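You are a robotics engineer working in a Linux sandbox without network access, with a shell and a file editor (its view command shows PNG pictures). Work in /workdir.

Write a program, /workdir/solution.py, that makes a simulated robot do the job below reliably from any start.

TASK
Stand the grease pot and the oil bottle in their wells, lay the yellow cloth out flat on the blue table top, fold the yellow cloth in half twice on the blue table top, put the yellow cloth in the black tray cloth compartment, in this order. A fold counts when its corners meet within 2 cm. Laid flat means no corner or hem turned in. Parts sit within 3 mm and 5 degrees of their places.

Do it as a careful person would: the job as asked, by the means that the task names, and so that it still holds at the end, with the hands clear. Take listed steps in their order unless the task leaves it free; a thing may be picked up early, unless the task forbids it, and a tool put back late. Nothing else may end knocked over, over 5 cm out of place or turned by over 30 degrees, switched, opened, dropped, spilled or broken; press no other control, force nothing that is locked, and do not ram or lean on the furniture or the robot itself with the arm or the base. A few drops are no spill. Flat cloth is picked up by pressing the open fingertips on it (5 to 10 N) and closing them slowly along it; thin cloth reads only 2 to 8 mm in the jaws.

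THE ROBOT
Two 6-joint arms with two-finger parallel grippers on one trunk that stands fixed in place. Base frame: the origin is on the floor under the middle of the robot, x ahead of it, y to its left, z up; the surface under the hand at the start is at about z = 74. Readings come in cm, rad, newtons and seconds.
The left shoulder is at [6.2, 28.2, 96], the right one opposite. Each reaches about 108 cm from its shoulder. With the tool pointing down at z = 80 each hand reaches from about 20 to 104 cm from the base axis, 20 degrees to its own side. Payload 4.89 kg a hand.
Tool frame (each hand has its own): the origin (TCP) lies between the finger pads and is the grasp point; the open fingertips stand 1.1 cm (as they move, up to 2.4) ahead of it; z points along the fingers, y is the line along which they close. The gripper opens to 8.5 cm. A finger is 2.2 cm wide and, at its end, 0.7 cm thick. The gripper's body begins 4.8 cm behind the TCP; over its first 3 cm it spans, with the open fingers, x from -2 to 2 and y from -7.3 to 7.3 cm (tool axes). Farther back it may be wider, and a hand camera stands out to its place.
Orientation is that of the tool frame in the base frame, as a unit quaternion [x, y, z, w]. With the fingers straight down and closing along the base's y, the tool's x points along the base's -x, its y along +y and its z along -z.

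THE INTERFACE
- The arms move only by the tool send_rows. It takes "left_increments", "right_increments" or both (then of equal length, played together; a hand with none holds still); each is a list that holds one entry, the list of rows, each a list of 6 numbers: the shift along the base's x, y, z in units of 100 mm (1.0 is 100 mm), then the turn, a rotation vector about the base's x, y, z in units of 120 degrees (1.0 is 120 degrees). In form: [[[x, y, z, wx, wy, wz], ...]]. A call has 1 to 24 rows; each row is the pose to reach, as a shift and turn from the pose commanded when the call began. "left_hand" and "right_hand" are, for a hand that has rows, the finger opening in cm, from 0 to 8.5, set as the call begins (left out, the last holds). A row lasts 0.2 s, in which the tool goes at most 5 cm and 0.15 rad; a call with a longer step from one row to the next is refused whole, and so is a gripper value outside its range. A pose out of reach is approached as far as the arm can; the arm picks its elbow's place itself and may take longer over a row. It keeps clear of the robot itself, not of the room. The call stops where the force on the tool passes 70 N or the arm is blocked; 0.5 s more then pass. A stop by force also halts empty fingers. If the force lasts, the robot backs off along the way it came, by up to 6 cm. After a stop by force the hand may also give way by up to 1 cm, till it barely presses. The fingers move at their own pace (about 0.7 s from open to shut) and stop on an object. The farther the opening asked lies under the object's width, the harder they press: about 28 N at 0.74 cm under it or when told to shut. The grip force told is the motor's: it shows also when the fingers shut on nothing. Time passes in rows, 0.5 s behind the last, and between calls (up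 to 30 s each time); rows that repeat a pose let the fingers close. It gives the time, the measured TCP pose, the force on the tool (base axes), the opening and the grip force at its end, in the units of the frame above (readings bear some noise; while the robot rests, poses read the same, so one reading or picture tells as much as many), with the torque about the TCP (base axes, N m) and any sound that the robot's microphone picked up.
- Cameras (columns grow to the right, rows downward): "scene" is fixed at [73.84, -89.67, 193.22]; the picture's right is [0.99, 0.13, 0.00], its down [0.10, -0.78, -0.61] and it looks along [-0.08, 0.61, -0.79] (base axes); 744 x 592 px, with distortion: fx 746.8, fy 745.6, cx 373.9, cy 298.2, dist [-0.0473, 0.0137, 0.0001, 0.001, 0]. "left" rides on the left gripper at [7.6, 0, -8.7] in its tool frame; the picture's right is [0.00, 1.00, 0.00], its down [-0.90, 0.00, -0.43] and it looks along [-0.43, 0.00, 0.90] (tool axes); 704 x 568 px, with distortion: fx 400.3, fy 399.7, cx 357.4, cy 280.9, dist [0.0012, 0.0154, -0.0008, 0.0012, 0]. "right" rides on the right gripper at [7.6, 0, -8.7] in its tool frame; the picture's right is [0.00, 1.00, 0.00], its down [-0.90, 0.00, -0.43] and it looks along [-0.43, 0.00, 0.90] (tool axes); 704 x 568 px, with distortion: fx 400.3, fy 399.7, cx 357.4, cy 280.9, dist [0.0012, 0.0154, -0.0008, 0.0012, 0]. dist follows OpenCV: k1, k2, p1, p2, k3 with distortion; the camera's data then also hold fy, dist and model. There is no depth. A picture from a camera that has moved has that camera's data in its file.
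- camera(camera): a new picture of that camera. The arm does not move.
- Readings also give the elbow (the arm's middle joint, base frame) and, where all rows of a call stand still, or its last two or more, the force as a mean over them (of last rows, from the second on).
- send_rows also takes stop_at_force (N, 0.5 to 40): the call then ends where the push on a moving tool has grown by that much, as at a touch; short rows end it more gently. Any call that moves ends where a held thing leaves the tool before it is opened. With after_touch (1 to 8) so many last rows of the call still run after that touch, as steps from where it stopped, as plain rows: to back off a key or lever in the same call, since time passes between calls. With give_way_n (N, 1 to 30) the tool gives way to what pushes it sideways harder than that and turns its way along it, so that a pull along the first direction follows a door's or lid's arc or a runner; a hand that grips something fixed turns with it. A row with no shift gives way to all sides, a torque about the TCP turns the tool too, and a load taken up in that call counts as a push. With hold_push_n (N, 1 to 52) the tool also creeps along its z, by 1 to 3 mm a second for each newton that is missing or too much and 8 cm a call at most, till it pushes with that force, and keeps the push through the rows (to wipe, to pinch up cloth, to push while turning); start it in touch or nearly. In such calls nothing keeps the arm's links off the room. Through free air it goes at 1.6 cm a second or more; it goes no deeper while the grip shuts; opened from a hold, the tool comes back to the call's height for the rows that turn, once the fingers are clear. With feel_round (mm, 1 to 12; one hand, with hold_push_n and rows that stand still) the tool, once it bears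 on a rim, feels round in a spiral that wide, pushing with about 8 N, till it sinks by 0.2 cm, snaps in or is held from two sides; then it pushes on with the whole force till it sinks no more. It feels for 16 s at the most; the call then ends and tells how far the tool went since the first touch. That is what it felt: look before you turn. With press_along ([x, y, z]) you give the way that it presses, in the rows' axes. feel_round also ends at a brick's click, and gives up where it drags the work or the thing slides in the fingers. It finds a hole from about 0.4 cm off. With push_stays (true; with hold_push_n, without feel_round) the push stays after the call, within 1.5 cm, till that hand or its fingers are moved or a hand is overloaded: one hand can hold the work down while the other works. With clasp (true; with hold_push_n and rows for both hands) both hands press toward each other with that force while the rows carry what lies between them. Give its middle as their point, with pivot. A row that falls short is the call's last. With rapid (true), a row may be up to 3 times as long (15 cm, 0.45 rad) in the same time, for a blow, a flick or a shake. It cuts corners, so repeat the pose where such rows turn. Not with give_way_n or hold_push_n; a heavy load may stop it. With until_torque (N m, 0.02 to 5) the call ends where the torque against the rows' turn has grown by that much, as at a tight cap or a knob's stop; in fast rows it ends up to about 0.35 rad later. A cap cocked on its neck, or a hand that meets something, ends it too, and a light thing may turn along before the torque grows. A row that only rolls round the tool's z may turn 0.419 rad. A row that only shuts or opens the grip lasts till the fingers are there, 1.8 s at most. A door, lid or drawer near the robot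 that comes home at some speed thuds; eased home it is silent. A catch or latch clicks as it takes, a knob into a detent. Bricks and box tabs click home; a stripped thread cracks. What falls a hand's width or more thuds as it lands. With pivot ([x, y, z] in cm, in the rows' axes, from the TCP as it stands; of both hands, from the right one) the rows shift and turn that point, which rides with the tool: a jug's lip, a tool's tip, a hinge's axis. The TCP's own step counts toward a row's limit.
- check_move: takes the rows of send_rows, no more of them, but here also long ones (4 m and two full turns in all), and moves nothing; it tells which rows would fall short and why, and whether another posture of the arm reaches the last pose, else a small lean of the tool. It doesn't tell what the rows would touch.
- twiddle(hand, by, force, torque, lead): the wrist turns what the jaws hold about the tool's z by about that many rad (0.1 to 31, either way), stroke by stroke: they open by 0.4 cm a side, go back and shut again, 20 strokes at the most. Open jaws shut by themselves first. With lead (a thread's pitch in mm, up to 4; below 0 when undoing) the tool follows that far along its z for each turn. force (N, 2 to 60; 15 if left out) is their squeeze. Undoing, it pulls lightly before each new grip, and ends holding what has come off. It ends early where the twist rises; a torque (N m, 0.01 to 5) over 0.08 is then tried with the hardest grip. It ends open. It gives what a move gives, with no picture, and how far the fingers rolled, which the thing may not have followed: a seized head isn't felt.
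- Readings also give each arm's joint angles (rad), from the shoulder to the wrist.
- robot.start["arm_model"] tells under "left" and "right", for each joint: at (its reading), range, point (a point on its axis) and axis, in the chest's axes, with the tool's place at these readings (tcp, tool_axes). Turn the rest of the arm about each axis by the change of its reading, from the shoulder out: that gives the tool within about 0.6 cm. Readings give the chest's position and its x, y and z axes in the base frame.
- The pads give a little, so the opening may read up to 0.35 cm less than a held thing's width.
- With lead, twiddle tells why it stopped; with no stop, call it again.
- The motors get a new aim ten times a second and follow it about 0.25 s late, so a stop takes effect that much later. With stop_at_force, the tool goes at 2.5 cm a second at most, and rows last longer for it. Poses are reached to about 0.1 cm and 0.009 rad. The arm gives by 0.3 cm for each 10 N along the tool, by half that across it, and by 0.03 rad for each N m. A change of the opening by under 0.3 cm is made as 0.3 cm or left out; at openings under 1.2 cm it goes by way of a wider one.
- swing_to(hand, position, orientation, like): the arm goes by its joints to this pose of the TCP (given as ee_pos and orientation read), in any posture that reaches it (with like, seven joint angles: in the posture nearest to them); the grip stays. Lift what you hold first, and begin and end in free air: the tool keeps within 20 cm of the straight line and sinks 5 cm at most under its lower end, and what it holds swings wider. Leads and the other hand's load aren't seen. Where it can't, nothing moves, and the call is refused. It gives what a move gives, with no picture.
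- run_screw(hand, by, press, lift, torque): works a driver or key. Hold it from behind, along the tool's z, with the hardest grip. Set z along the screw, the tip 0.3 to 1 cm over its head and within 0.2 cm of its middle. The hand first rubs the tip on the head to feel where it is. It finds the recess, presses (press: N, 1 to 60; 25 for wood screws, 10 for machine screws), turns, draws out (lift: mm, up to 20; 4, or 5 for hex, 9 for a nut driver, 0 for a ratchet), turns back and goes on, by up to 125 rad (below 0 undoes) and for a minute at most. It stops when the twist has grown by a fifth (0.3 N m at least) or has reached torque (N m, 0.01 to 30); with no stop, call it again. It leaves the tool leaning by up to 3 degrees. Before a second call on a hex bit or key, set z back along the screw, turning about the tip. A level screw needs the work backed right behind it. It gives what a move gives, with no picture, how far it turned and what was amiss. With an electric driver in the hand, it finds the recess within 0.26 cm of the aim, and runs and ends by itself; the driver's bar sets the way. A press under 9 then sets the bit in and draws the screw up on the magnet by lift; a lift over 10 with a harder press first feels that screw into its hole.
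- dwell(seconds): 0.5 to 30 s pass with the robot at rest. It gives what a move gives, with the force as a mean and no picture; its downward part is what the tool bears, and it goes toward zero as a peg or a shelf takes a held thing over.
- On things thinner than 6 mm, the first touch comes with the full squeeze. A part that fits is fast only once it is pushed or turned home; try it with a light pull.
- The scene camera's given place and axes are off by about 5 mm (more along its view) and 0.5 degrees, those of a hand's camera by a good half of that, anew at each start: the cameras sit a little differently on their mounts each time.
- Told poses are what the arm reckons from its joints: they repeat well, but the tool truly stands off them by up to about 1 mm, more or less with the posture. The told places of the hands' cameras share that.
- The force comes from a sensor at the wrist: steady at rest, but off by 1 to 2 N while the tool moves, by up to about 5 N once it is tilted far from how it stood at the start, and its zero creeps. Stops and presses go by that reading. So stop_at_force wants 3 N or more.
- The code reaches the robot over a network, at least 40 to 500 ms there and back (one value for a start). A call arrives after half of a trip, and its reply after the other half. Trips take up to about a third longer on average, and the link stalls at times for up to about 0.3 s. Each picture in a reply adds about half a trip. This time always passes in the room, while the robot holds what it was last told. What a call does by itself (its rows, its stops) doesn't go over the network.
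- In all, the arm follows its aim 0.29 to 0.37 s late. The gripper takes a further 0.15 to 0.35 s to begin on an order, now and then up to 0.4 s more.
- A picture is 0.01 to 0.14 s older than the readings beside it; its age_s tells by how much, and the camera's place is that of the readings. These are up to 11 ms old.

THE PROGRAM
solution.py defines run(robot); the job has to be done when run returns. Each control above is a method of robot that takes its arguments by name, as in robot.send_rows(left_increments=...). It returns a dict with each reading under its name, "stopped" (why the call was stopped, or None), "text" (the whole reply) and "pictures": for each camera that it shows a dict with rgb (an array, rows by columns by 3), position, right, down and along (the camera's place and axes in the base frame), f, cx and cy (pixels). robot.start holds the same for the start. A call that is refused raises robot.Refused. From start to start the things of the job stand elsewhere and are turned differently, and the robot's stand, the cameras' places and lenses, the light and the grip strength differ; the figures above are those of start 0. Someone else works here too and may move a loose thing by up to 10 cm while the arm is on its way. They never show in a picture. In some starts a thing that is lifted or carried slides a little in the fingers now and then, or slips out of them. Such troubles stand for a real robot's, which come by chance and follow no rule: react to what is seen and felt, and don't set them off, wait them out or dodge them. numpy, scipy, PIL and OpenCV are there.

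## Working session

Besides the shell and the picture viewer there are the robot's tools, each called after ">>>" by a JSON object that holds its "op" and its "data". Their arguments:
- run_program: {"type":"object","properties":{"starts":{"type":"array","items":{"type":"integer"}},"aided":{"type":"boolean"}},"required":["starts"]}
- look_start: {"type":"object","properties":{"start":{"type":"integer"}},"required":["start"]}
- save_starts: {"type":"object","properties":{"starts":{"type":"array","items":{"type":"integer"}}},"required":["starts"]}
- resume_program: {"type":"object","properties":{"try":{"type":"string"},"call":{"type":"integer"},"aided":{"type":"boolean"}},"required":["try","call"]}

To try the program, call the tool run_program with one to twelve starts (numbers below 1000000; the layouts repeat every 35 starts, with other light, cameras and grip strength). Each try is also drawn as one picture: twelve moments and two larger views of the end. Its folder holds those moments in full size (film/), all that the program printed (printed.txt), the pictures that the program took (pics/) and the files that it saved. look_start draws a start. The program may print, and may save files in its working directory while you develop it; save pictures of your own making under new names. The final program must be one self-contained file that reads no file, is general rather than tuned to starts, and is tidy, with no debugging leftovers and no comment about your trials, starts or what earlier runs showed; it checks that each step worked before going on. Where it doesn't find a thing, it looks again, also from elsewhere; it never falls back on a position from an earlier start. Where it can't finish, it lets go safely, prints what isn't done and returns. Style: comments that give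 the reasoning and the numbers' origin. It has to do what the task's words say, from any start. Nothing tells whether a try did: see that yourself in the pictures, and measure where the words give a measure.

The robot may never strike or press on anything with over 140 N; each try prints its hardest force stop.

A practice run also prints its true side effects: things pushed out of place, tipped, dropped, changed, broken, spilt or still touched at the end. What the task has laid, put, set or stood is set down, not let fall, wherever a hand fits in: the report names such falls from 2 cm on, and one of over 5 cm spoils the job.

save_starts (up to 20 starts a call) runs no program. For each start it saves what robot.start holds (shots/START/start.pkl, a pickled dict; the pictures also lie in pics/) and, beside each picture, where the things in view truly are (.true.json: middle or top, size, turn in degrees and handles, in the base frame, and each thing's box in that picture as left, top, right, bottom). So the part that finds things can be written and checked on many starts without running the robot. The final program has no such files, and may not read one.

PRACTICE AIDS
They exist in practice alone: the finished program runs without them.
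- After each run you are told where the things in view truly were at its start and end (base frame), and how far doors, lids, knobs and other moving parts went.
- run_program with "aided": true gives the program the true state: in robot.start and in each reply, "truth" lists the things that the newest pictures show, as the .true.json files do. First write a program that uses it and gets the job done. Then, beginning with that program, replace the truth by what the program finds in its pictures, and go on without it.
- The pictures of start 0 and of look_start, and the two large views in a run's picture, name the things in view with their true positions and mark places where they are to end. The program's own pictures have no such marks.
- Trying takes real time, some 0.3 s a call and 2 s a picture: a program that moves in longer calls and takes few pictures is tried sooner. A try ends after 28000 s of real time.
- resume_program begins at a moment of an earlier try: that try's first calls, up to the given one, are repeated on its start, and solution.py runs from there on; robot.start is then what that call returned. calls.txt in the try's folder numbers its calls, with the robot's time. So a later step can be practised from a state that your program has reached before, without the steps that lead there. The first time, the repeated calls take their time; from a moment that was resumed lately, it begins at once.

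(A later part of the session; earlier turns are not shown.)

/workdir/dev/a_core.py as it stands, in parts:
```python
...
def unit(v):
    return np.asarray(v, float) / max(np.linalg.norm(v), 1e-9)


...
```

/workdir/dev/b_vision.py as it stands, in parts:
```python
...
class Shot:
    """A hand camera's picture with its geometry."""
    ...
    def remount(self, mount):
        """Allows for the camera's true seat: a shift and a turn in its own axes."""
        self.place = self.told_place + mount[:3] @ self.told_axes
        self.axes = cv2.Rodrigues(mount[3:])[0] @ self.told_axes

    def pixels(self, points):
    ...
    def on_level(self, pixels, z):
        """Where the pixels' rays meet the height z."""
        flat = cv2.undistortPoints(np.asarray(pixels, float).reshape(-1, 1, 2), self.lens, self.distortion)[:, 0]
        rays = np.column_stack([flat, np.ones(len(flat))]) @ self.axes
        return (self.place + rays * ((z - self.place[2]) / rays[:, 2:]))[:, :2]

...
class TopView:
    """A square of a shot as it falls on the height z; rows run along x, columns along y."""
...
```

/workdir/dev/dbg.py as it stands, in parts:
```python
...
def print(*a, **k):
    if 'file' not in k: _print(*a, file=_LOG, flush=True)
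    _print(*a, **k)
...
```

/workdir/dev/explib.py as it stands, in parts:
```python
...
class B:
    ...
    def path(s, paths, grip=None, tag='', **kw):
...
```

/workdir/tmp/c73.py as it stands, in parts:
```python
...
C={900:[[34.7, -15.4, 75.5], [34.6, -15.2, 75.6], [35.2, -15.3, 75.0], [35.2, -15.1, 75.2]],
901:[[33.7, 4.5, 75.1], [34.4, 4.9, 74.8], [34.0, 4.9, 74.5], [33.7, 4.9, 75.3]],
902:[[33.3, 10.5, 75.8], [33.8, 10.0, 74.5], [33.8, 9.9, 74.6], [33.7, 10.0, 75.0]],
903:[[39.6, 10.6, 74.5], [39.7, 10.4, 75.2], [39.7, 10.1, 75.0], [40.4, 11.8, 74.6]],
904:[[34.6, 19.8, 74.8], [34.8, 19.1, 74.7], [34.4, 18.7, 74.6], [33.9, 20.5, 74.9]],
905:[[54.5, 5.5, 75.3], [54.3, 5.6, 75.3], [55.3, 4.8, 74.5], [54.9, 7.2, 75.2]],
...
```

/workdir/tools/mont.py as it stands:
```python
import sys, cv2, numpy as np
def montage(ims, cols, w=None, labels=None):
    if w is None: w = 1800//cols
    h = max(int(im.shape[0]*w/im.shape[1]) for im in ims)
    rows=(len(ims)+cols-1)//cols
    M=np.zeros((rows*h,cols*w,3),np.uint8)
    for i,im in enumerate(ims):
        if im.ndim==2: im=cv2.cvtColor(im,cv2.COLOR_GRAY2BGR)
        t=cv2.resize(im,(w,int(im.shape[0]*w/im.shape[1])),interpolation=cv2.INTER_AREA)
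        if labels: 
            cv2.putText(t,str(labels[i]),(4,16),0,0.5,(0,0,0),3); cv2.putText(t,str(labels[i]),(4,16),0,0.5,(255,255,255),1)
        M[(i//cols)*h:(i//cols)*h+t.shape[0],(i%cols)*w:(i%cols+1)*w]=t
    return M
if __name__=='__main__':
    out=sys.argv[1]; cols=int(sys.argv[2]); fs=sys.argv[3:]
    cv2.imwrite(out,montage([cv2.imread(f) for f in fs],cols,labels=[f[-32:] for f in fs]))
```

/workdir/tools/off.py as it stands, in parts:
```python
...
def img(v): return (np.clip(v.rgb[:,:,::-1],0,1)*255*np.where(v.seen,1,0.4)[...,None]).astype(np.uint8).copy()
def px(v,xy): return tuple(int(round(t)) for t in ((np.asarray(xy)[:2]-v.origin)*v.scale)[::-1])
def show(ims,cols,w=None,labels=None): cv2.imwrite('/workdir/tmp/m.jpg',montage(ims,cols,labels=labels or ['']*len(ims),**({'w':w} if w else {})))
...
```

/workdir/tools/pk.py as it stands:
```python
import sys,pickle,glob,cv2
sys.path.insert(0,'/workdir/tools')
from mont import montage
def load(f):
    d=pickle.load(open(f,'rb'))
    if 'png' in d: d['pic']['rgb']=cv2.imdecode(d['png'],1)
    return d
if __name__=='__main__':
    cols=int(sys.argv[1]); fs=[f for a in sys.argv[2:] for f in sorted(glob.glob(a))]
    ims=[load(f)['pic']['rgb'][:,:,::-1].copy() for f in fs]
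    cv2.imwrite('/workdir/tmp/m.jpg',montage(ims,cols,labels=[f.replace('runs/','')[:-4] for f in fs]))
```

```bash
cd /workdir && grep -v '# DEV$' dev/c_bench.py | sed -n 1,230p
```

```text
# ---------------------------------------------------------------------------
# The bench: the blue top, the tray on it, and how the cameras truly sit.
# The tray's measures were taken from top views; x runs from its wells to its
# cloth compartment, and the origin is the middle of its CLOTH label.
# ---------------------------------------------------------------------------

TOP_SIZE = np.array([69.0, 72.4])
TRAY_FLOOR, TRAY_RIM = TABLE_Z + 0.4, TABLE_Z + 3.0
TRAY_LOW, TRAY_HIGH = np.array([-17.7, -10.75]), np.array([11.3, 10.75])
COMPARTMENT = np.array([21.6, 20.6])
TRAY_AIM = (-7.2, 3.8)  # where a camera looks to see the labels


class Label(NamedTuple):
    place: tuple
    length: float
    width: float


CLOTH_LABEL = Label((0.0, 0.0), 7.05, 2.05)
GREASE_LABEL = Label((-14.35, 7.62), 4.45, 1.5)
OIL_LABEL = Label((-14.33, -8.26), 2.95, 1.6)


class Tray:
    def __init__(self, origin, turn):
        self.origin, self.turn = origin, turn
        self.axes = np.array([towards(turn), left_of(towards(turn))])

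    @classmethod
    def from_labels(cls, places, middles):
        """The second label, next to the wells, gives the place; both give the turn."""
        turn = wrap(heading(middles[1] - middles[0]) - heading(places[1] - places[0]))
        return cls(middles[1] - cls(np.zeros(2), turn).point(places[1]), turn)

    def point(self, xy):
        return self.origin + np.asarray(xy) @ self.axes

    def local(self, xy):
        return (np.asarray(xy) - self.origin) @ self.axes.T

    def outside(self, xy):
        """How far outside the tray the points xy lie."""
        return np.max(np.maximum(TRAY_LOW - self.local(xy), self.local(xy) - TRAY_HIGH), axis=-1)

    def inside(self, xy):
        """How far inside the cloth compartment they lie."""
        return np.min(COMPARTMENT / 2 - np.abs(self.local(xy)), axis=-1)


def labels_in(shot, near, size=44):
    """Two labels that the shot shows in full: their places on the tray and their middles. None without two."""
    view = TopView(shot, near, size, TRAY_FLOOR, 16)
    ground = cv2.morphologyEx(cv2.blur(view.light, (5, 5)), cv2.MORPH_OPEN, np.ones((53, 53), np.uint8))
    slips = [slip for contrast in (1.6, 2.2)  # glare on the tray passes the first
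             for slip in view.patches(view.seen & (view.colour < 0.3) & (view.light > contrast * ground), 3, join=0.3)]

    def like(label):
        """Till the camera's seat is known, lengths may be off by 4 in 100."""
        return [slip for slip in slips if slip.whole and abs(slip.width - label.width) < 0.25
                and abs(slip.length - label.length) < 0.15 + 0.04 * label.length]

    for labels in ((CLOTH_LABEL, GREASE_LABEL), (OIL_LABEL, GREASE_LABEL), (CLOTH_LABEL, OIL_LABEL)):
        places = np.array([label.place for label in labels])
        for pair in itertools.product(*map(like, labels)):
            middles = np.array([slip.box.mean(0) for slip in pair])
            along = Tray.from_labels(places, middles).axes[0]
            crosswise = all(np.ptp(slip.box @ along) < slip.width + 0.5 for slip in pair)
            if crosswise and abs(dist(*middles) / dist(*places) - 1) < 0.06:
                return places, middles
    return None


def fit_mounts(sightings):
    """Each camera's true seat, the tray, and the worst misfit, from labels seen from several sides.

    A seat is off by about 0.25 cm and 0.005 rad (robot data); an arm by 0.05 cm.
    """
    pixels = [shot.pixels(np.column_stack([middles, [TRAY_FLOOR] * 2])) for _, shot, (_, middles) in sightings]
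    usual = np.tile([0.25, 0.25, 0.45, 0.005, 0.005, 0.005], 2)

    def unpack(guess):
        return dict(zip(HANDS, (guess[:12] * usual).reshape(2, 6))), Tray(guess[12:14], guess[14])

    def misfit(guess):
        (mounts, tray), errors = unpack(guess), [guess[:12]]
        for (hand, shot, (places, _)), seen in zip(sightings, pixels):
            shot.remount(mounts[hand])
            errors.append((shot.on_level(seen, TRAY_FLOOR) - tray.point(places)).ravel() / 0.05)
        return np.concatenate(errors)

    first = Tray.from_labels(*sightings[0][2])
    best = least_squares(misfit, np.r_[np.zeros(12), first.origin, first.turn], loss="soft_l1").x
    return *unpack(best), np.abs(misfit(best)[12:]).max() * 0.05


def blue_top_in(shots):
    """The blue top's least and greatest x and y, and the middle of the tray on it; None if not all is seen."""
    views = [TopView(shot, (70, -10), 130, TABLE_Z, 4) for shot in shots]
    blue_votes = 0
    for view in views:
        # Against the top's own colourfulness, since a camera's cast can tint greys blue.
        bluish, chroma = view.hued(185, 230, 0.1), view.colour * view.light
        blue_votes = blue_votes + (bluish & (chroma > (0.35 * np.percentile(chroma[bluish], 80) if bluish.any() else 1)))
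    voters = np.sum([view.seen for view in views], axis=0)
    blue = blue_votes > voters / 2.5
    tops = view.patches(cv2.morphologyEx(blue.astype(np.uint8), cv2.MORPH_OPEN, np.ones((11, 11), np.uint8)), 1500)
    if not tops:
        return None
    low, high = tops[0].outline.min(0), tops[0].outline.max(0)
    if np.abs(high - low - TOP_SIZE).max() > 3:
        return None
    cloth = np.any([view.yellow() & (view.light > 0.4) for view in views], axis=0)
    rest = (voters > 0) & view.within(low, high) & ~blue & ~cloth
    trays = view.patches(cv2.morphologyEx(rest.astype(np.uint8), cv2.MORPH_OPEN, disc(10)), 300)
    trays.sort(key=lambda patch: dist((patch.length, patch.width), TRAY_HIGH - TRAY_LOW))
    return (low, high, trays[0].middle) if trays else None


# Out of the other arm's way and of its camera's sight.
PARK = {hand: pose((35, 52 * SIDE[hand]), TABLE_Z + 38, 0.3 * SIDE[hand]) for hand in HANDS}
TRAVEL_Z = TABLE_Z + 12  # over the tallest thing on the top, the bottle in its well


def other(hand):
    return HANDS[hand == "left"]


class Bench:
    """What the robot knows of the room, and the moves through free air that depend on it."""

    def __init__(self, body):
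        self.body = body
        self.mounts, self.casts = {hand: np.zeros(6) for hand in HANDS}, {}
        self.low = self.high = self.tray = None
        self.posts = {}  # upright things by name: (xy, radius, top)

    def room(self, hand, p, gap=None, but=None):
        """The least gap between an arm at pose p and the room; with gap, its fingers count too."""
        balls = Arm(hand, p).balls()
        least = min(np.min(self.high[0] - balls[:, 0] - balls[:, 3]), np.min(balls[:, 2] - balls[:, 3] - TABLE_Z))
        if gap is not None:
            balls = np.vstack([balls, fingers_at(p, gap)])
        balls[balls[:, 3] >= 5, 3] += 1.5  # the joints' housings are drums, whose rims may catch on a small thing
        blocks = [(np.linalg.norm(balls[:, :2] - xy, axis=1) - radius, top)
                  for name, (xy, radius, top) in self.posts.items() if name != but]
        walls = np.maximum(self.tray.outside(balls[:, :2]), self.tray.inside(balls[:, :2]))
        for aside, top in blocks + [(walls, TRAY_RIM)]:
            least = min(least, np.min(np.hypot(np.maximum(aside, 0), np.maximum(balls[:, 2] - top, 0)) - balls[:, 3]))
        return float(least)

    def ways_to(self, goals):
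        """Each hand's poses up, across and down to its goal, and the least gap between the arms on the way."""
        ways = {}
        for hand in HANDS:
            now = self.body.at(hand)
            ends = [raised(p, max(TRAVEL_Z - p[2], 0)) for p in (now, goals.get(hand, now))]
            across = [within_reach(hand, p) for p in between(*ends, 8)[:-1]]
            ways[hand] = [ends[0], *across, ends[1], goals[hand]] if hand in goals else [now] * 10
        return {hand: ways[hand] for hand in goals}, min(map(clearance, ways["left"], ways["right"]))

    def travel(self, goals, jaws=None):
        """Takes empty hands to their goals. Where the arms would meet, they first go aside."""
        if self.ways_to(goals)[1] < 1.5:
            for hand in sorted(HANDS, key=lambda hand: hand in goals):
                if hand not in goals or self.ways_to(goals)[1] < 1.5:
                    self.body.follow(self.ways_to({hand: PARK[hand]})[0])
        if not self.body.follow(self.ways_to(goals)[0], jaws=jaws) and not self.body.move(goals, 2, jaws):
            raise Trouble("an arm is held up on its way")

    def shoot(self, hand):
        shot = Shot(self.body.picture(hand), self.body.at(hand), self.body.gap(hand), self.mounts[hand])
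        if hand not in self.casts:  # from the first shot, high up, where nothing coloured shines on the hand
            self.casts[hand] = shot.cast()
        shot.rgb = np.where(shot.rgb < 250, np.minimum(shot.rgb / self.casts[hand], 255), shot.rgb).astype(np.uint8)
        return shot

    def look(self, hand, xy, height, yaw=0.0, slant=(0.0, 0.0)):
        self.travel({hand: viewpoint(hand, xy, height, yaw, slant), other(hand): PARK[other(hand)]}, {hand: OPEN})
        return self.shoot(hand)

    def nearer(self, xy):
        return min(HANDS, key=lambda hand: dist(xy, ARM_FOOT[:2] * [1, SIDE[hand]]))

    def survey(self):
        """Finds the blue top from high up, with more views till all of it is seen; gives the tray's rough middle."""
        shots = []
        for x, spread in ((39, 26), (60, 24), (34, 38), (72, 36)):
            self.travel({hand: viewpoint(hand, (x, spread * SIDE[hand] - 6), 62) for hand in HANDS}, dict.fromkeys(HANDS, OPEN))
            shots += [self.shoot(hand) for hand in HANDS]
            found = blue_top_in(shots)
            if found:
                self.low, self.high, tray_middle = found
                return tray_middle
        raise Trouble("the blue top with the tray is not to be seen")

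    def calibrate(self):
        """Fits the cameras' seats to the tray's labels, seen from several sides and heights."""
        for _ in range(3):
            near, sightings = self.survey(), []
            for hand in HANDS:
                bearing = Arm(hand, pose(near, TRAVEL_Z)).bearing
                for turn, height in ((-1.9, 34), (-0.8, 46), (0.0, 30), (0.9, 42), (1.9, 32)):
                    shot = self.look(hand, near, height, bearing + turn)
                    labels = labels_in(shot, near)
                    if labels is not None:
                        near = Tray.from_labels(*labels).point(TRAY_AIM)
                        sightings.append((hand, shot, labels))
            if all(sum(seen[0] == hand for seen in sightings) >= 3 for hand in HANDS):
                mounts, tray, worst = fit_mounts(sightings)
                if worst < 0.25:  # else the tray was moved meanwhile
                    self.mounts, self.tray = mounts, tray
                    return
        raise Trouble("the tray's labels are not to be made out")

    def find_tray(self, hand, yaw=0.0):
        """Measures the tray anew, since it stands loose; gives the shot."""
        near = self.tray.point(TRAY_AIM)
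        for height, turn in ((30, 0), (42, 0), (48, 1.0), (48, -1.0)):
            shot = self.look(hand, near, height, turn or yaw)
            labels = labels_in(shot, near)
            if labels is not None:
                self.tray = Tray.from_labels(*labels)
                return shot
            if height == 42:
                near = self.survey()
        raise Trouble("the tray's labels are not to be made out")
```

```bash
cd /workdir && cat > tools/png.py <<'EOF'
exec(open('/workdir/tools/off.py').read())
import json
def pshot(f):
    d=json.load(open(f[:-4]+'.json')); d['rgb']=cv2.imread(f)[:,:,::-1].copy()
    s=Shot.__new__(Shot); s.rgb=d['rgb']; s.told_axes=np.array([d['right'],d['down'],d['along']],float); s.told_place=np.array(d['position'],float)
    s.lens=np.array([[d['f'],0,d['cx']],[0,d['fy'],d['cy']],[0,0,1]]); s.distortion=np.array(d['dist'],float); s.remount(np.zeros(6)); s.free=np.ones(s.rgb.shape[:2],np.uint8); s.file=f
    return s
def pics(run):
    return sorted([f for f in glob.glob(f'/workdir/runs/{run}/pics/*.png') if 'scene' not in f],key=lambda f:int(os.path.basename(f).split('_')[0]))
def aim(s):
    return s.on_level(s.pixels(s.place+10*(s.axes.T@unit([0,-0.235,1]))),74.5)[0]
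EOF
cat > tmp/v1.py <<'EOF'
exec(open('/workdir/tools/png.py').read())
exec(open('/workdir/tmp/c73.py').read().split('for k,c')[0])
ims=[];lab=[]
for st in map(int,sys.argv[1:]):
    P=pics(f'073_start{st}'); S=[pshot(f) for f in P[-24:]]
    close=[s for s in S if abs(s.place[2]-94)<0.4]
    print(st,[(os.path.basename(s.file)[:-4],round(s.place[2]-74)) for s in S])
    for s in close[-2:]:
        last=s is close[-1]
        v=TopView(s,np.mean(C[st],0)[:2]+[2,2] if last else aim(s)+[2,2],12,74.9 if last else 74.5,40); im=img(v)
        if last:
            for k,q in enumerate(np.array(C[st])):
                p=px(v,s.on_level(s.pixels(q),74.9)[0]); cv2.circle(im,p,3,(0,0,255),1); cv2.putText(im,f'{k}',(p[0]+4,p[1]-4),0,0.4,(0,0,200),1)
        ims.append(im); lab.append(f'{st} '+os.path.basename(s.file)[:-4])
show(ims,4,w=440,labels=lab)
EOF
python3 tmp/v1.py 905 906 908 903 904 909
```

```text
905 [('2292_right', 38), ('2322_right', 38), ('2324_right', 20), ('2326_right', 20), ('2342_right', 38), ('2344_right', 20), ('2346_right', 21), ('2357_right', 14), ('2362_right', 38), ('2377_right', 38), ('2379_right', 20), ('2381_left', 30), ('2383_left', 30), ('2385_right', 38), ('2387_right', 16), ('2388_left', 19), ('2405_left', 30), ('2407_left', 42), ('2409_left', 38), ('2411_left', 20), ('2413_left', 30), ('2415_left', 42), ('2417_left', 30), ('2419_left', 42)]
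906 [('583_left', 16), ('584_right', 16), ('589_right', 38), ('620_right', 38), ('622_left', 20), ('624_right', 20), ('627_left', 21), ('638_left', 14), ('643_right', 38), ('658_right', 38), ('661_right', 20), ('663_left', 30), ('665_left', 30), ('667_right', 38), ('669_right', 16), ('670_left', 19), ('689_left', 30), ('691_left', 42), ('693_left', 38), ('695_left', 20), ('697_left', 30), ('699_left', 42), ('701_left', 30), ('703_left', 42)]
908 [('912_left', 20), ('914_right', 20), ('930_right', 38), ('932_right', 20), ('948_right', 38), ('950_right', 20), ('953_left', 21), ('964_left', 14), ('969_right', 38), ('984_right', 38), ('986_right', 20), ('988_left', 30), ('990_left', 30), ('992_right', 38), ('994_right', 16), ('995_left', 19), ('1014_left', 30), ('1016_left', 42), ('1018_left', 38), ('1020_left', 20), ('1022_left', 30), ('1024_left', 42), ('1026_left', 30), ('1028_left', 42)]
903 [('302_left', 16), ('303_right', 16), ('309_right', 38), ('341_right', 38), ('343_left', 20), ('345_right', 20), ('347_right', 21), ('358_right', 14), ('363_right', 38), ('379_right', 38), ('381_right', 20), ('383_left', 30), ('385_left', 30), ('387_right', 38), ('389_right', 16), ('390_left', 19), ('409_left', 30), ('412_left', 42), ('414_left', 38), ('416_left', 20), ('418_left', 30), ('420_left', 42), ('422_left', 30), ('424_left', 42)]
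904 [('841_left', 15), ('842_right', 15), ('848_right', 38), ('878_right', 38), ('880_left', 20), ('882_right', 20), ('884_right', 21), ('895_right', 14), ('900_right', 38), ('915_right', 38), ('917_right', 20), ('919_left', 30), ('921_left', 30), ('923_right', 38), ('925_right', 16), ('926_left', 19), ('946_left', 30), ('948_left', 42), ('950_left', 38), ('952_left', 20), ('954_left', 30), ('956_left', 42), ('958_left', 30), ('960_left', 42)]
909 [('343_left', 16), ('344_right', 16), ('349_right', 38), ('381_right', 38), ('383_right', 20), ('385_right', 20), ('387_right', 21), ('398_right', 14), ('403_right', 38), ('419_right', 38), ('421_right', 20), ('423_left', 30), ('425_left', 30), ('427_right', 38), ('429_right', 16), ('430_left', 19), ('449_left', 30), ('451_left', 42), ('453_left', 38), ('455_left', 20), ('458_left', 30), ('460_left', 42), ('462_left', 30), ('464_left', 42)]
```

View /workdir/tmp/m.jpg

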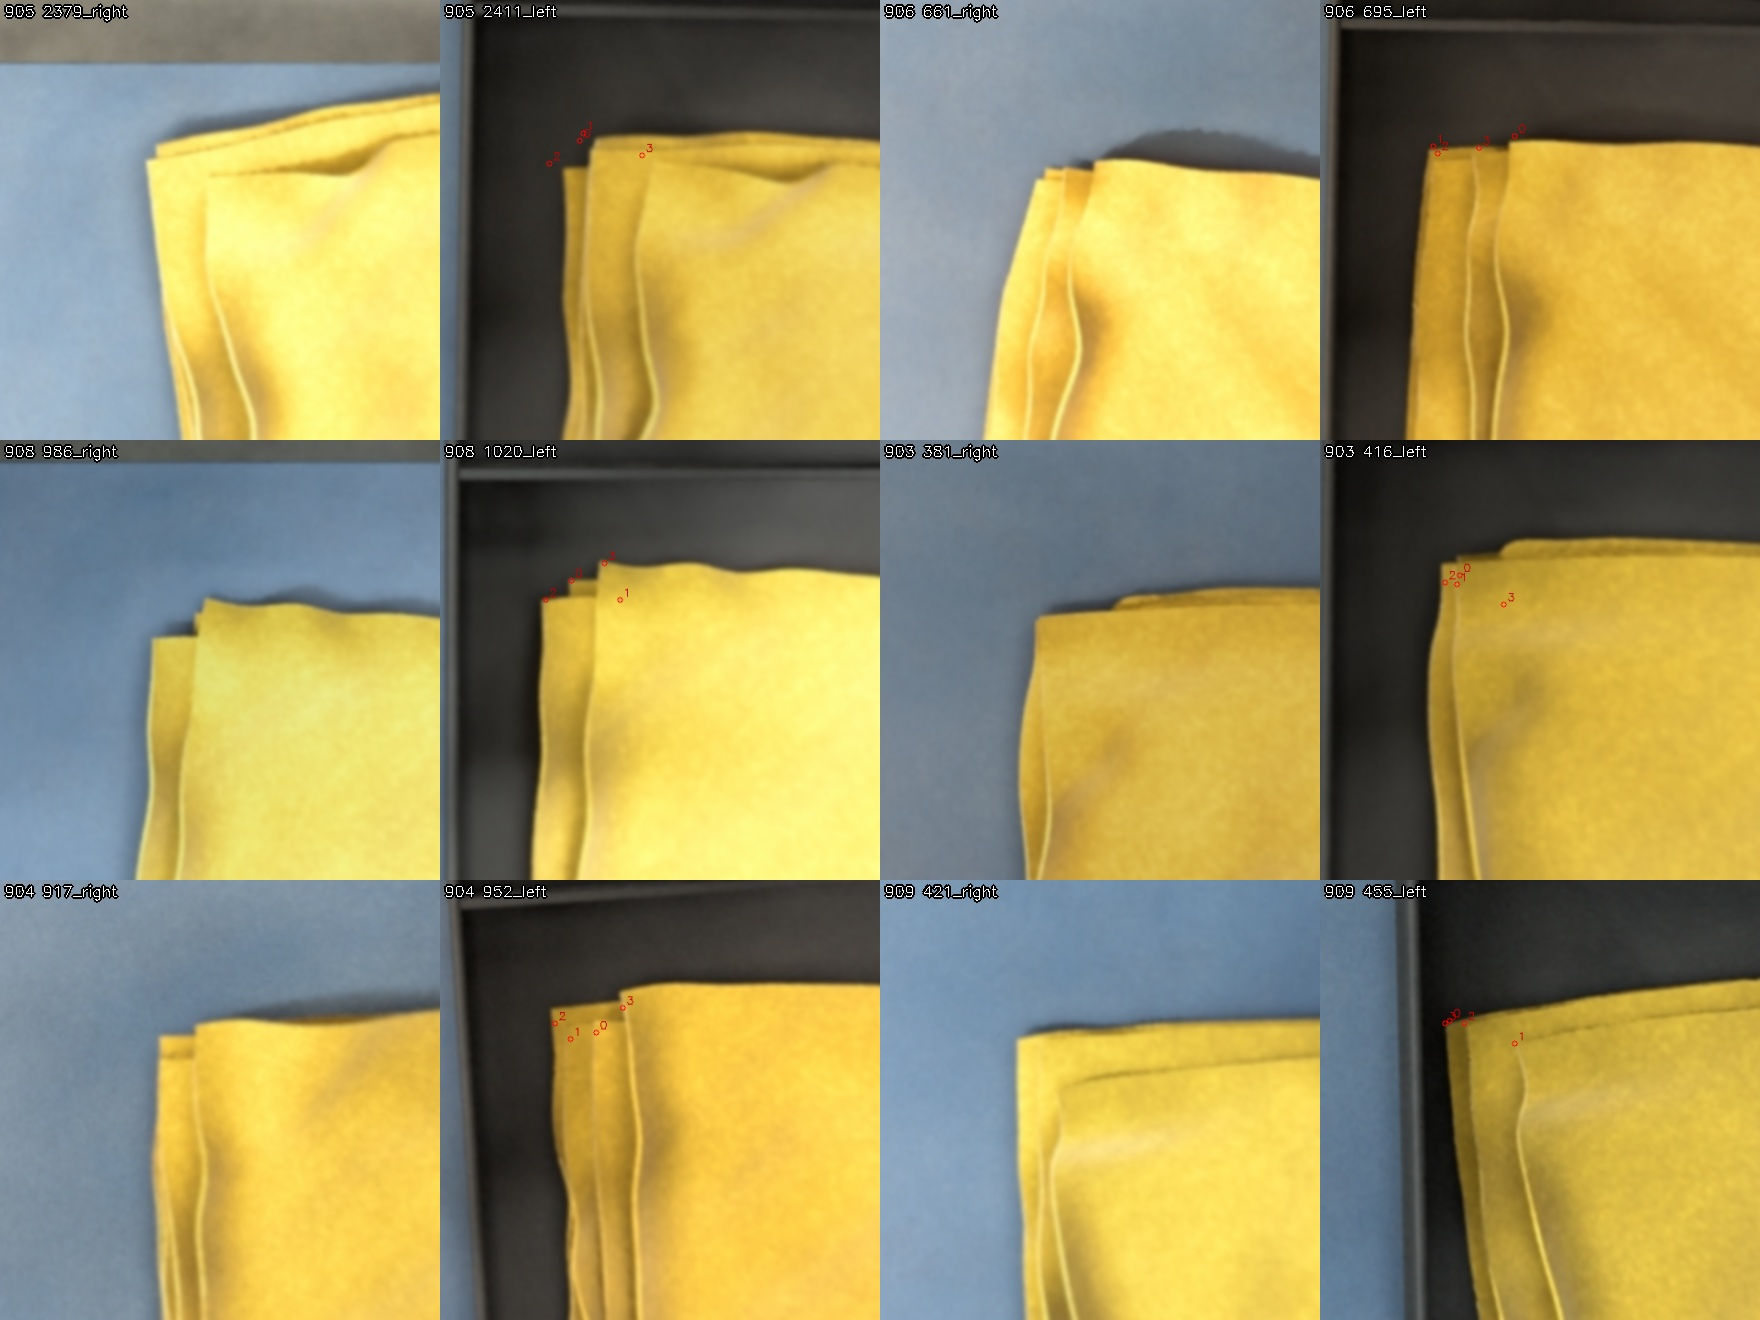

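```bash
cd /workdir && python3 tmp/v1.py 900 901 902 907 910 911 >/dev/null; grep -n "def report" -A22 dev/dbg.py; grep -n "def stack" -A12 dev/dbg.py; for d in runs/072_start8*; do echo "== $d"; grep -h "SHIFT\|carried4\|before4\|smoothed4\|end " $d/log.txt | cut -c1-170 | tail -9; done
```

```text
70:def report(tag, cloth):
71-    log('RIDGE', tag, len(ridges_of(cloth, 1.2)), len(ridges_of(cloth, 2)))
72-    if not cloth_truth() or 'order' not in DEV: return
73-    c = np.array(cloth_truth()[0]); fr, fl, nl, nr = DEV['order']
74-    if tag.endswith('2'): log('FOLD1', tag, 'T-B', (c[fl] - c[nl]).round(1), (c[fr] - c[nr]).round(1), 'z', (c[[nl, nr], 2] - 74.1).round(1))
75-    else: stack(tag)
76-def order_of(cloth):
77-    if not cloth_truth(): return
78-    c = np.array(cloth_truth()[0]); DEV['order'] = [int(np.argmin(np.linalg.norm(c[:, :2] - q, axis=1))) for q in Quadrangle(cloth).facing(np.array([1.0, 0]))]; return DEV['order']
79-
80-def true_apart(corner, axes):
81-    if not cloth_truth(): return ''
82-    t = np.array(cloth_truth()[0]); t = t[np.linalg.norm(t[:, :2] - corner, axis=1) < 7]
83-    if not len(t): return 'none'
84-    return f"true {np.ptp((t[:, :2] - corner) @ axes.T, axis=0).round(1)} dz {np.ptp(t[:, 2]):.1f} 3d {max(dist(p, q) for p in t for q in t):.1f} n{len(t)}"
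66:def stack(tag):
67-    if not cloth_truth(): return
68-    c = np.array(cloth_truth()[0]); m = c.mean(0); xy = max(dist(p[:2], q[:2]) for p in c for q in c)
69-    log('STACK', tag, '3d', max(corner_gaps().values()), 'xy', round(xy, 1), [(k, (c[k] - [m[0], m[1], 74.1]).round(1).tolist()) for k in DEV.get('order', range(4))])
70-def report(tag, cloth):
71-    log('RIDGE', tag, len(ridges_of(cloth, 1.2)), len(ridges_of(cloth, 2)))
72-    if not cloth_truth() or 'order' not in DEV: return
73-    c = np.array(cloth_truth()[0]); fr, fl, nl, nr = DEV['order']
74-    if tag.endswith('2'): log('FOLD1', tag, 'T-B', (c[fl] - c[nl]).round(1), (c[fr] - c[nr]).round(1), 'z', (c[[nl, nr], 2] - 74.1).round(1))
75-    else: stack(tag)
76-def order_of(cloth):
77-    if not cloth_truth(): return
78-    c = np.array(cloth_truth()[0]); DEV['order'] = [int(np.argmin(np.linalg.norm(c[:, :2] - q, axis=1))) for q in Quadrangle(cloth).facing(np.array([1.0, 0]))]; return DEV['order']
== runs/072_start829
SHIFT [-0.41  0.02] 1.07
SHIFT [-0.01  0.04] 3.23
RIDGE carried4 198 31
STACK carried4 3d 2.0 xy 0.9 [(3, [0.2, -0.2, 0.2]), (2, [-0.0, -0.2, 0.2]), (1, [0.0, 0.7, 1.8]), (0, [-0.2, -0.2, 0.0])]
RIDGE before4 0 0
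STACK before4 3d 1.8 xy 1.0 [(3, [0.4, -0.2, 0.2]), (2, [-0.2, -0.2, 0.0]), (1, [-0.1, 0.7, 1.5]), (0, [-0.0, -0.3, 0.0])]
RIDGE smoothed4 0 0
STACK smoothed4 3d 1.5 xy 1.3 [(3, [0.5, -0.2, 0.2]), (2, [-0.1, 0.0, 0.0]), (1, [-0.6, 0.2, 1.0]), (0, [0.1, -0.2, 0.0])]
STACK end 3d 1.6 xy 1.3 [(3, [0.5, -0.3, 0.6]), (2, [-0.1, 0.0, 0.5]), (1, [-0.4, 0.6, 1.6]), (0, [0.1, -0.4, 0.4])]
== runs/072_start831
STACK carried4 3d 5.4 xy 5.3 [(0, [-0.6, -1.0, 1.1]), (1, [0.6, -1.5, 2.4]), (2, [0.2, 3.8, 2.0]), (3, [-0.3, -1.2, 0.0])]
RIDGE before4 426 392
STACK before4 3d 5.7 xy 5.4 [(0, [-0.5, -0.8, 0.9]), (1, [0.4, -1.9, 0.7]), (2, [0.2, 3.5, 2.6]), (3, [-0.1, -1.0, 0.0])]
RIDGE smoothed4 397 372
STACK smoothed4 3d 6.1 xy 5.8 [(0, [-0.5, -0.8, 0.4]), (1, [0.4, -2.0, 0.2]), (2, [0.2, 3.8, 2.2]), (3, [-0.0, -1.0, 0.0])]
RIDGE smoothed4 430 405
STACK smoothed4 3d 6.3 xy 6.0 [(0, [-0.5, -1.0, 0.4]), (1, [0.4, -2.0, 0.2]), (2, [0.0, 4.0, 2.1]), (3, [0.0, -1.1, 0.0])]
RIDGE smoothed4 404 380
STACK smoothed4 3d 6.3 xy 6.0 [(0, [-0.5, -1.0, 0.4]), (1, [0.4, -2.0, 0.3]), (2, [0.0, 4.0, 2.1]), (3, [0.0, -1.1, 0.0])]
== runs/072_start832
STACK before4 3d 6.4 xy 6.4 [(3, [-0.5, 3.0, 0.5]), (2, [0.3, -3.3, 0.3]), (1, [0.6, -2.6, 1.1]), (0, [-0.6, 3.0, 0.4])]
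RIDGE smoothed4 53 35
STACK smoothed4 3d 6.1 xy 6.1 [(3, [-0.4, 2.9, 0.5]), (2, [0.4, -3.1, 0.0]), (1, [0.6, -2.8, 0.4]), (0, [-0.5, 2.9, 0.4])]
RIDGE smoothed4 67 48
STACK smoothed4 3d 6.2 xy 6.1 [(3, [-0.4, 2.9, 0.6]), (2, [0.3, -3.1, 0.0]), (1, [0.5, -2.8, 0.4]), (0, [-0.4, 2.9, 0.4])]
RIDGE smoothed4 63 45
STACK smoothed4 3d 6.2 xy 6.2 [(3, [-0.5, 3.0, 0.6]), (2, [0.3, -3.1, 0.0]), (1, [0.5, -2.8, 0.4]), (0, [-0.5, 3.0, 0.4])]
SHIFT [-1.36 -0.34] -1.24
SHIFT [-1.89  0.14] -2.6
== runs/072_start833
SHIFT [-0.84 -0.81] 0.62
SHIFT [-0.22  0.21] 2.75
RIDGE carried4 465 277
STACK carried4 3d 2.2 xy 1.6 [(0, [-0.3, -0.6, 1.1]), (3, [-0.2, 0.1, 1.8]), (2, [0.7, 0.6, 2.4]), (1, [-0.1, -0.2, 0.5])]
RIDGE before4 0 0
STACK before4 3d 1.5 xy 1.1 [(0, [-0.4, -0.4, 1.1]), (3, [-0.2, 0.3, 1.8]), (2, [0.5, 0.2, 1.8]), (1, [-0.1, -0.1, 0.5])]
RIDGE smoothed4 0 0
STACK smoothed4 3d 1.3 xy 0.9 [(0, [-0.2, -0.3, 0.6]), (3, [-0.4, 0.2, 1.4]), (2, [0.5, 0.2, 0.8]), (1, [0.2, -0.1, 0.3])]
STACK end 3d 1.3 xy 0.8 [(0, [-0.1, -0.4, 1.3]), (3, [-0.2, 0.3, 2.0]), (2, [0.2, 0.3, 1.6]), (1, [0.1, -0.3, 0.9])]
== runs/072_start834
SHIFT [-0.65  0.43] -0.05
SHIFT [-0.02  0.08] 4.95
RIDGE carried4 133 0
STACK carried4 3d 1.5 xy 1.3 [(3, [0.6, -0.1, 0.1]), (2, [0.2, -0.6, 0.9]), (1, [-0.0, 0.7, 0.7]), (0, [-0.7, -0.1, 0.8])]
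RIDGE before4 0 0
STACK before4 3d 1.5 xy 1.4 [(3, [0.7, -0.0, 0.1]), (2, [0.2, -0.5, 0.8]), (1, [-0.1, 0.5, 0.8]), (0, [-0.7, 0.1, 0.7])]
RIDGE smoothed4 0 0
STACK smoothed4 3d 1.5 xy 1.5 [(3, [0.9, -0.0, 0.1]), (2, [-0.0, -0.5, 0.5]), (1, [-0.2, 0.5, 0.2]), (0, [-0.6, 0.2, 0.0])]
STACK end 3d 1.7 xy 1.7 [(3, [0.9, -0.1, 0.5]), (2, [0.2, -0.5, 1.0]), (1, [-0.5, 0.8, 0.7]), (0, [-0.6, -0.1, 0.5])]
== runs/072_start835
SHIFT [-1.04  0.28] -0.65
SHIFT [-1.   -0.06] 1.88
RIDGE carried4 512 348
STACK carried4 3d 4.0 xy 3.4 [(0, [-0.2, -0.7, 0.2]), (1, [0.5, -1.0, 1.8]), (2, [-0.2, 2.3, 2.6]), (3, [-0.2, -0.7, 0.0])]
RIDGE before4 9 0
STACK before4 3d 2.1 xy 2.1 [(0, [-0.1, -0.2, 0.2]), (1, [0.5, -0.7, 1.3]), (2, [-0.3, 1.2, 1.3]), (3, [-0.1, -0.2, 0.0])]
RIDGE smoothed4 0 0
STACK smoothed4 3d 2.0 xy 2.0 [(0, [0.1, -0.0, 0.2]), (1, [0.3, -0.9, 0.6]), (2, [-0.4, 1.0, 0.8]), (3, [0.1, -0.0, 0.0])]
STACK end 3d 1.7 xy 1.7 [(0, [0.1, -0.3, 0.6]), (1, [0.2, -0.5, 1.2]), (2, [-0.4, 1.1, 1.3]), (3, [0.1, -0.2, 0.4])]
== runs/072_start836
SHIFT [-0.9  -0.22] 0.96
RIDGE carried4 161 54
STACK carried4 3d 1.9 xy 1.9 [(0, [-1.0, 0.5, 0.6]), (1, [0.6, -0.5, 0.4]), (2, [0.6, -0.1, 1.5]), (3, [-0.4, 0.1, 0.0])]
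RIDGE before4 4 0
STACK before4 3d 1.8 xy 1.7 [(0, [-0.8, 0.6, 0.6]), (1, [0.5, -0.5, 0.0]), (2, [0.5, -0.2, 1.1]), (3, [-0.2, 0.1, 0.0])]
RIDGE smoothed4 0 0
STACK smoothed4 3d 1.9 xy 1.9 [(0, [-0.8, 0.7, 0.1]), (1, [0.5, -0.7, 0.0]), (2, [0.5, -0.2, 0.4]), (3, [-0.1, 0.2, 0.0])]
SHIFT [-1.37  0.64] -0.23
SHIFT [-1.06 -0.43] 2.12
== runs/072_start837
RIDGE carried4 533 342
STACK carried4 3d 10.2 xy 10.1 [(1, [-0.9, -2.5, 0.2]), (0, [-0.8, -2.1, 0.4]), (3, [2.6, 7.0, 0.9]), (2, [-0.9, -2.5, 0.0])]
RIDGE before4 315 278
STACK before4 3d 10.6 xy 10.6 [(1, [-1.3, -2.4, 0.2]), (0, [-1.2, -2.0, 0.4]), (3, [3.8, 6.8, 0.6]), (2, [-1.4, -2.4, 0.0])]
RIDGE smoothed4 331 298
STACK smoothed4 3d 10.9 xy 10.9 [(1, [-1.4, -2.4, 0.1]), (0, [-1.5, -2.1, 0.3]), (3, [4.4, 6.8, 0.5]), (2, [-1.5, -2.4, 0.0])]
RIDGE smoothed4 60 19
STACK smoothed4 3d 11.2 xy 11.2 [(1, [-1.4, -2.5, 0.1]), (0, [-1.6, -2.1, 0.3]), (3, [4.5, 7.0, 0.4]), (2, [-1.5, -2.4, 0.0])]
STACK end 3d 12.0 xy 11.9 [(1, [-1.9, -2.4, 0.6]), (0, [-1.8, -1.6, 0.8]), (3, [5.3, 6.8, 0.9]), (2, [-1.8, -2.8, 0.4])]
== runs/072_start839
RIDGE carried4 485 215
STACK carried4 3d 1.7 xy 1.7 [(0, [-0.6, 0.8, 0.1]), (1, [0.0, -0.8, 0.0]), (2, [0.1, 0.2, 0.9]), (3, [0.5, -0.0, 0.1])]
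RIDGE before4 0 0
STACK before4 3d 1.7 xy 1.6 [(0, [-0.5, 0.7, 0.1]), (1, [-0.1, -0.9, 0.0]), (2, [-0.1, 0.3, 0.8]), (3, [0.5, -0.1, 0.1])]
RIDGE smoothed4 4 0
STACK smoothed4 3d 1.8 xy 1.8 [(0, [-0.3, 0.9, 0.1]), (1, [-0.2, -0.9, 0.0]), (2, [-0.2, 0.2, 0.6]), (3, [0.7, -0.1, 0.1])]
RIDGE smoothed4 2 0
STACK smoothed4 3d 1.6 xy 1.6 [(0, [-0.3, 0.8, 0.2]), (1, [-0.2, -0.8, 0.0]), (2, [-0.2, 0.2, 0.7]), (3, [0.7, -0.1, 0.1])]
STACK end 3d 1.5 xy 1.5 [(0, [-0.3, 0.8, 0.6]), (1, [-0.1, -0.8, 0.5]), (2, [-0.3, 0.2, 1.2]), (3, [0.7, -0.2, 0.5])]
== runs/072_start840
RIDGE carried4 301 134
STACK carried4 3d 1.7 xy 1.7 [(0, [-0.6, 0.5, 1.0]), (1, [0.3, -0.9, 0.6]), (2, [0.0, 0.2, 1.1]), (3, [0.2, 0.1, 0.0])]
RIDGE before4 0 0
STACK before4 3d 1.7 xy 1.6 [(0, [-0.5, 0.5, 0.9]), (1, [0.2, -0.9, 0.4]), (2, [-0.0, 0.3, 1.0]), (3, [0.4, 0.1, 0.0])]
RIDGE smoothed4 0 0
STACK smoothed4 3d 1.6 xy 1.5 [(0, [-0.4, 0.6, 0.6]), (1, [0.2, -0.8, 0.2]), (2, [-0.1, 0.2, 0.9]), (3, [0.2, 0.0, 0.0])]
STACK end 3d 1.7 xy 1.5 [(0, [-0.3, 0.3, 0.9]), (1, [0.3, -0.7, 0.7]), (2, [-0.3, 0.8, 1.3]), (3, [0.4, -0.5, 0.4])]
SHIFT [-0.58  0.04] -0.45
SHIFT [-0.56 -0.37] 1.44
== runs/072_start841
SHIFT [-0.86 -0.11] -0.31
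SHIFT [-0.25 -0.27] 2.95
RIDGE carried4 183 62
STACK carried4 3d 2.6 xy 2.1 [(0, [-0.9, -0.1, 0.7]), (3, [-0.1, -0.2, 0.8]), (2, [1.1, 0.4, 2.3]), (1, [-0.2, -0.2, 0.3])]
RIDGE before4 40 0
STACK before4 3d 1.9 xy 1.4 [(0, [-0.7, -0.1, 0.7]), (3, [0.0, -0.2, 0.8]), (2, [0.6, 0.5, 1.9]), (1, [0.0, -0.2, 0.3])]
RIDGE smoothed4 3 0
STACK smoothed4 3d 1.3 xy 1.3 [(0, [-0.4, 0.1, 0.5]), (3, [-0.3, -0.4, 0.8]), (2, [0.6, 0.5, 1.0]), (1, [0.2, -0.1, 0.3])]
STACK end 3d 0.9 xy 0.9 [(0, [-0.4, 0.0, 1.2]), (3, [-0.2, -0.3, 1.4]), (2, [0.4, 0.4, 1.4]), (1, [0.1, -0.2, 0.8])]
== runs/072_start842
```

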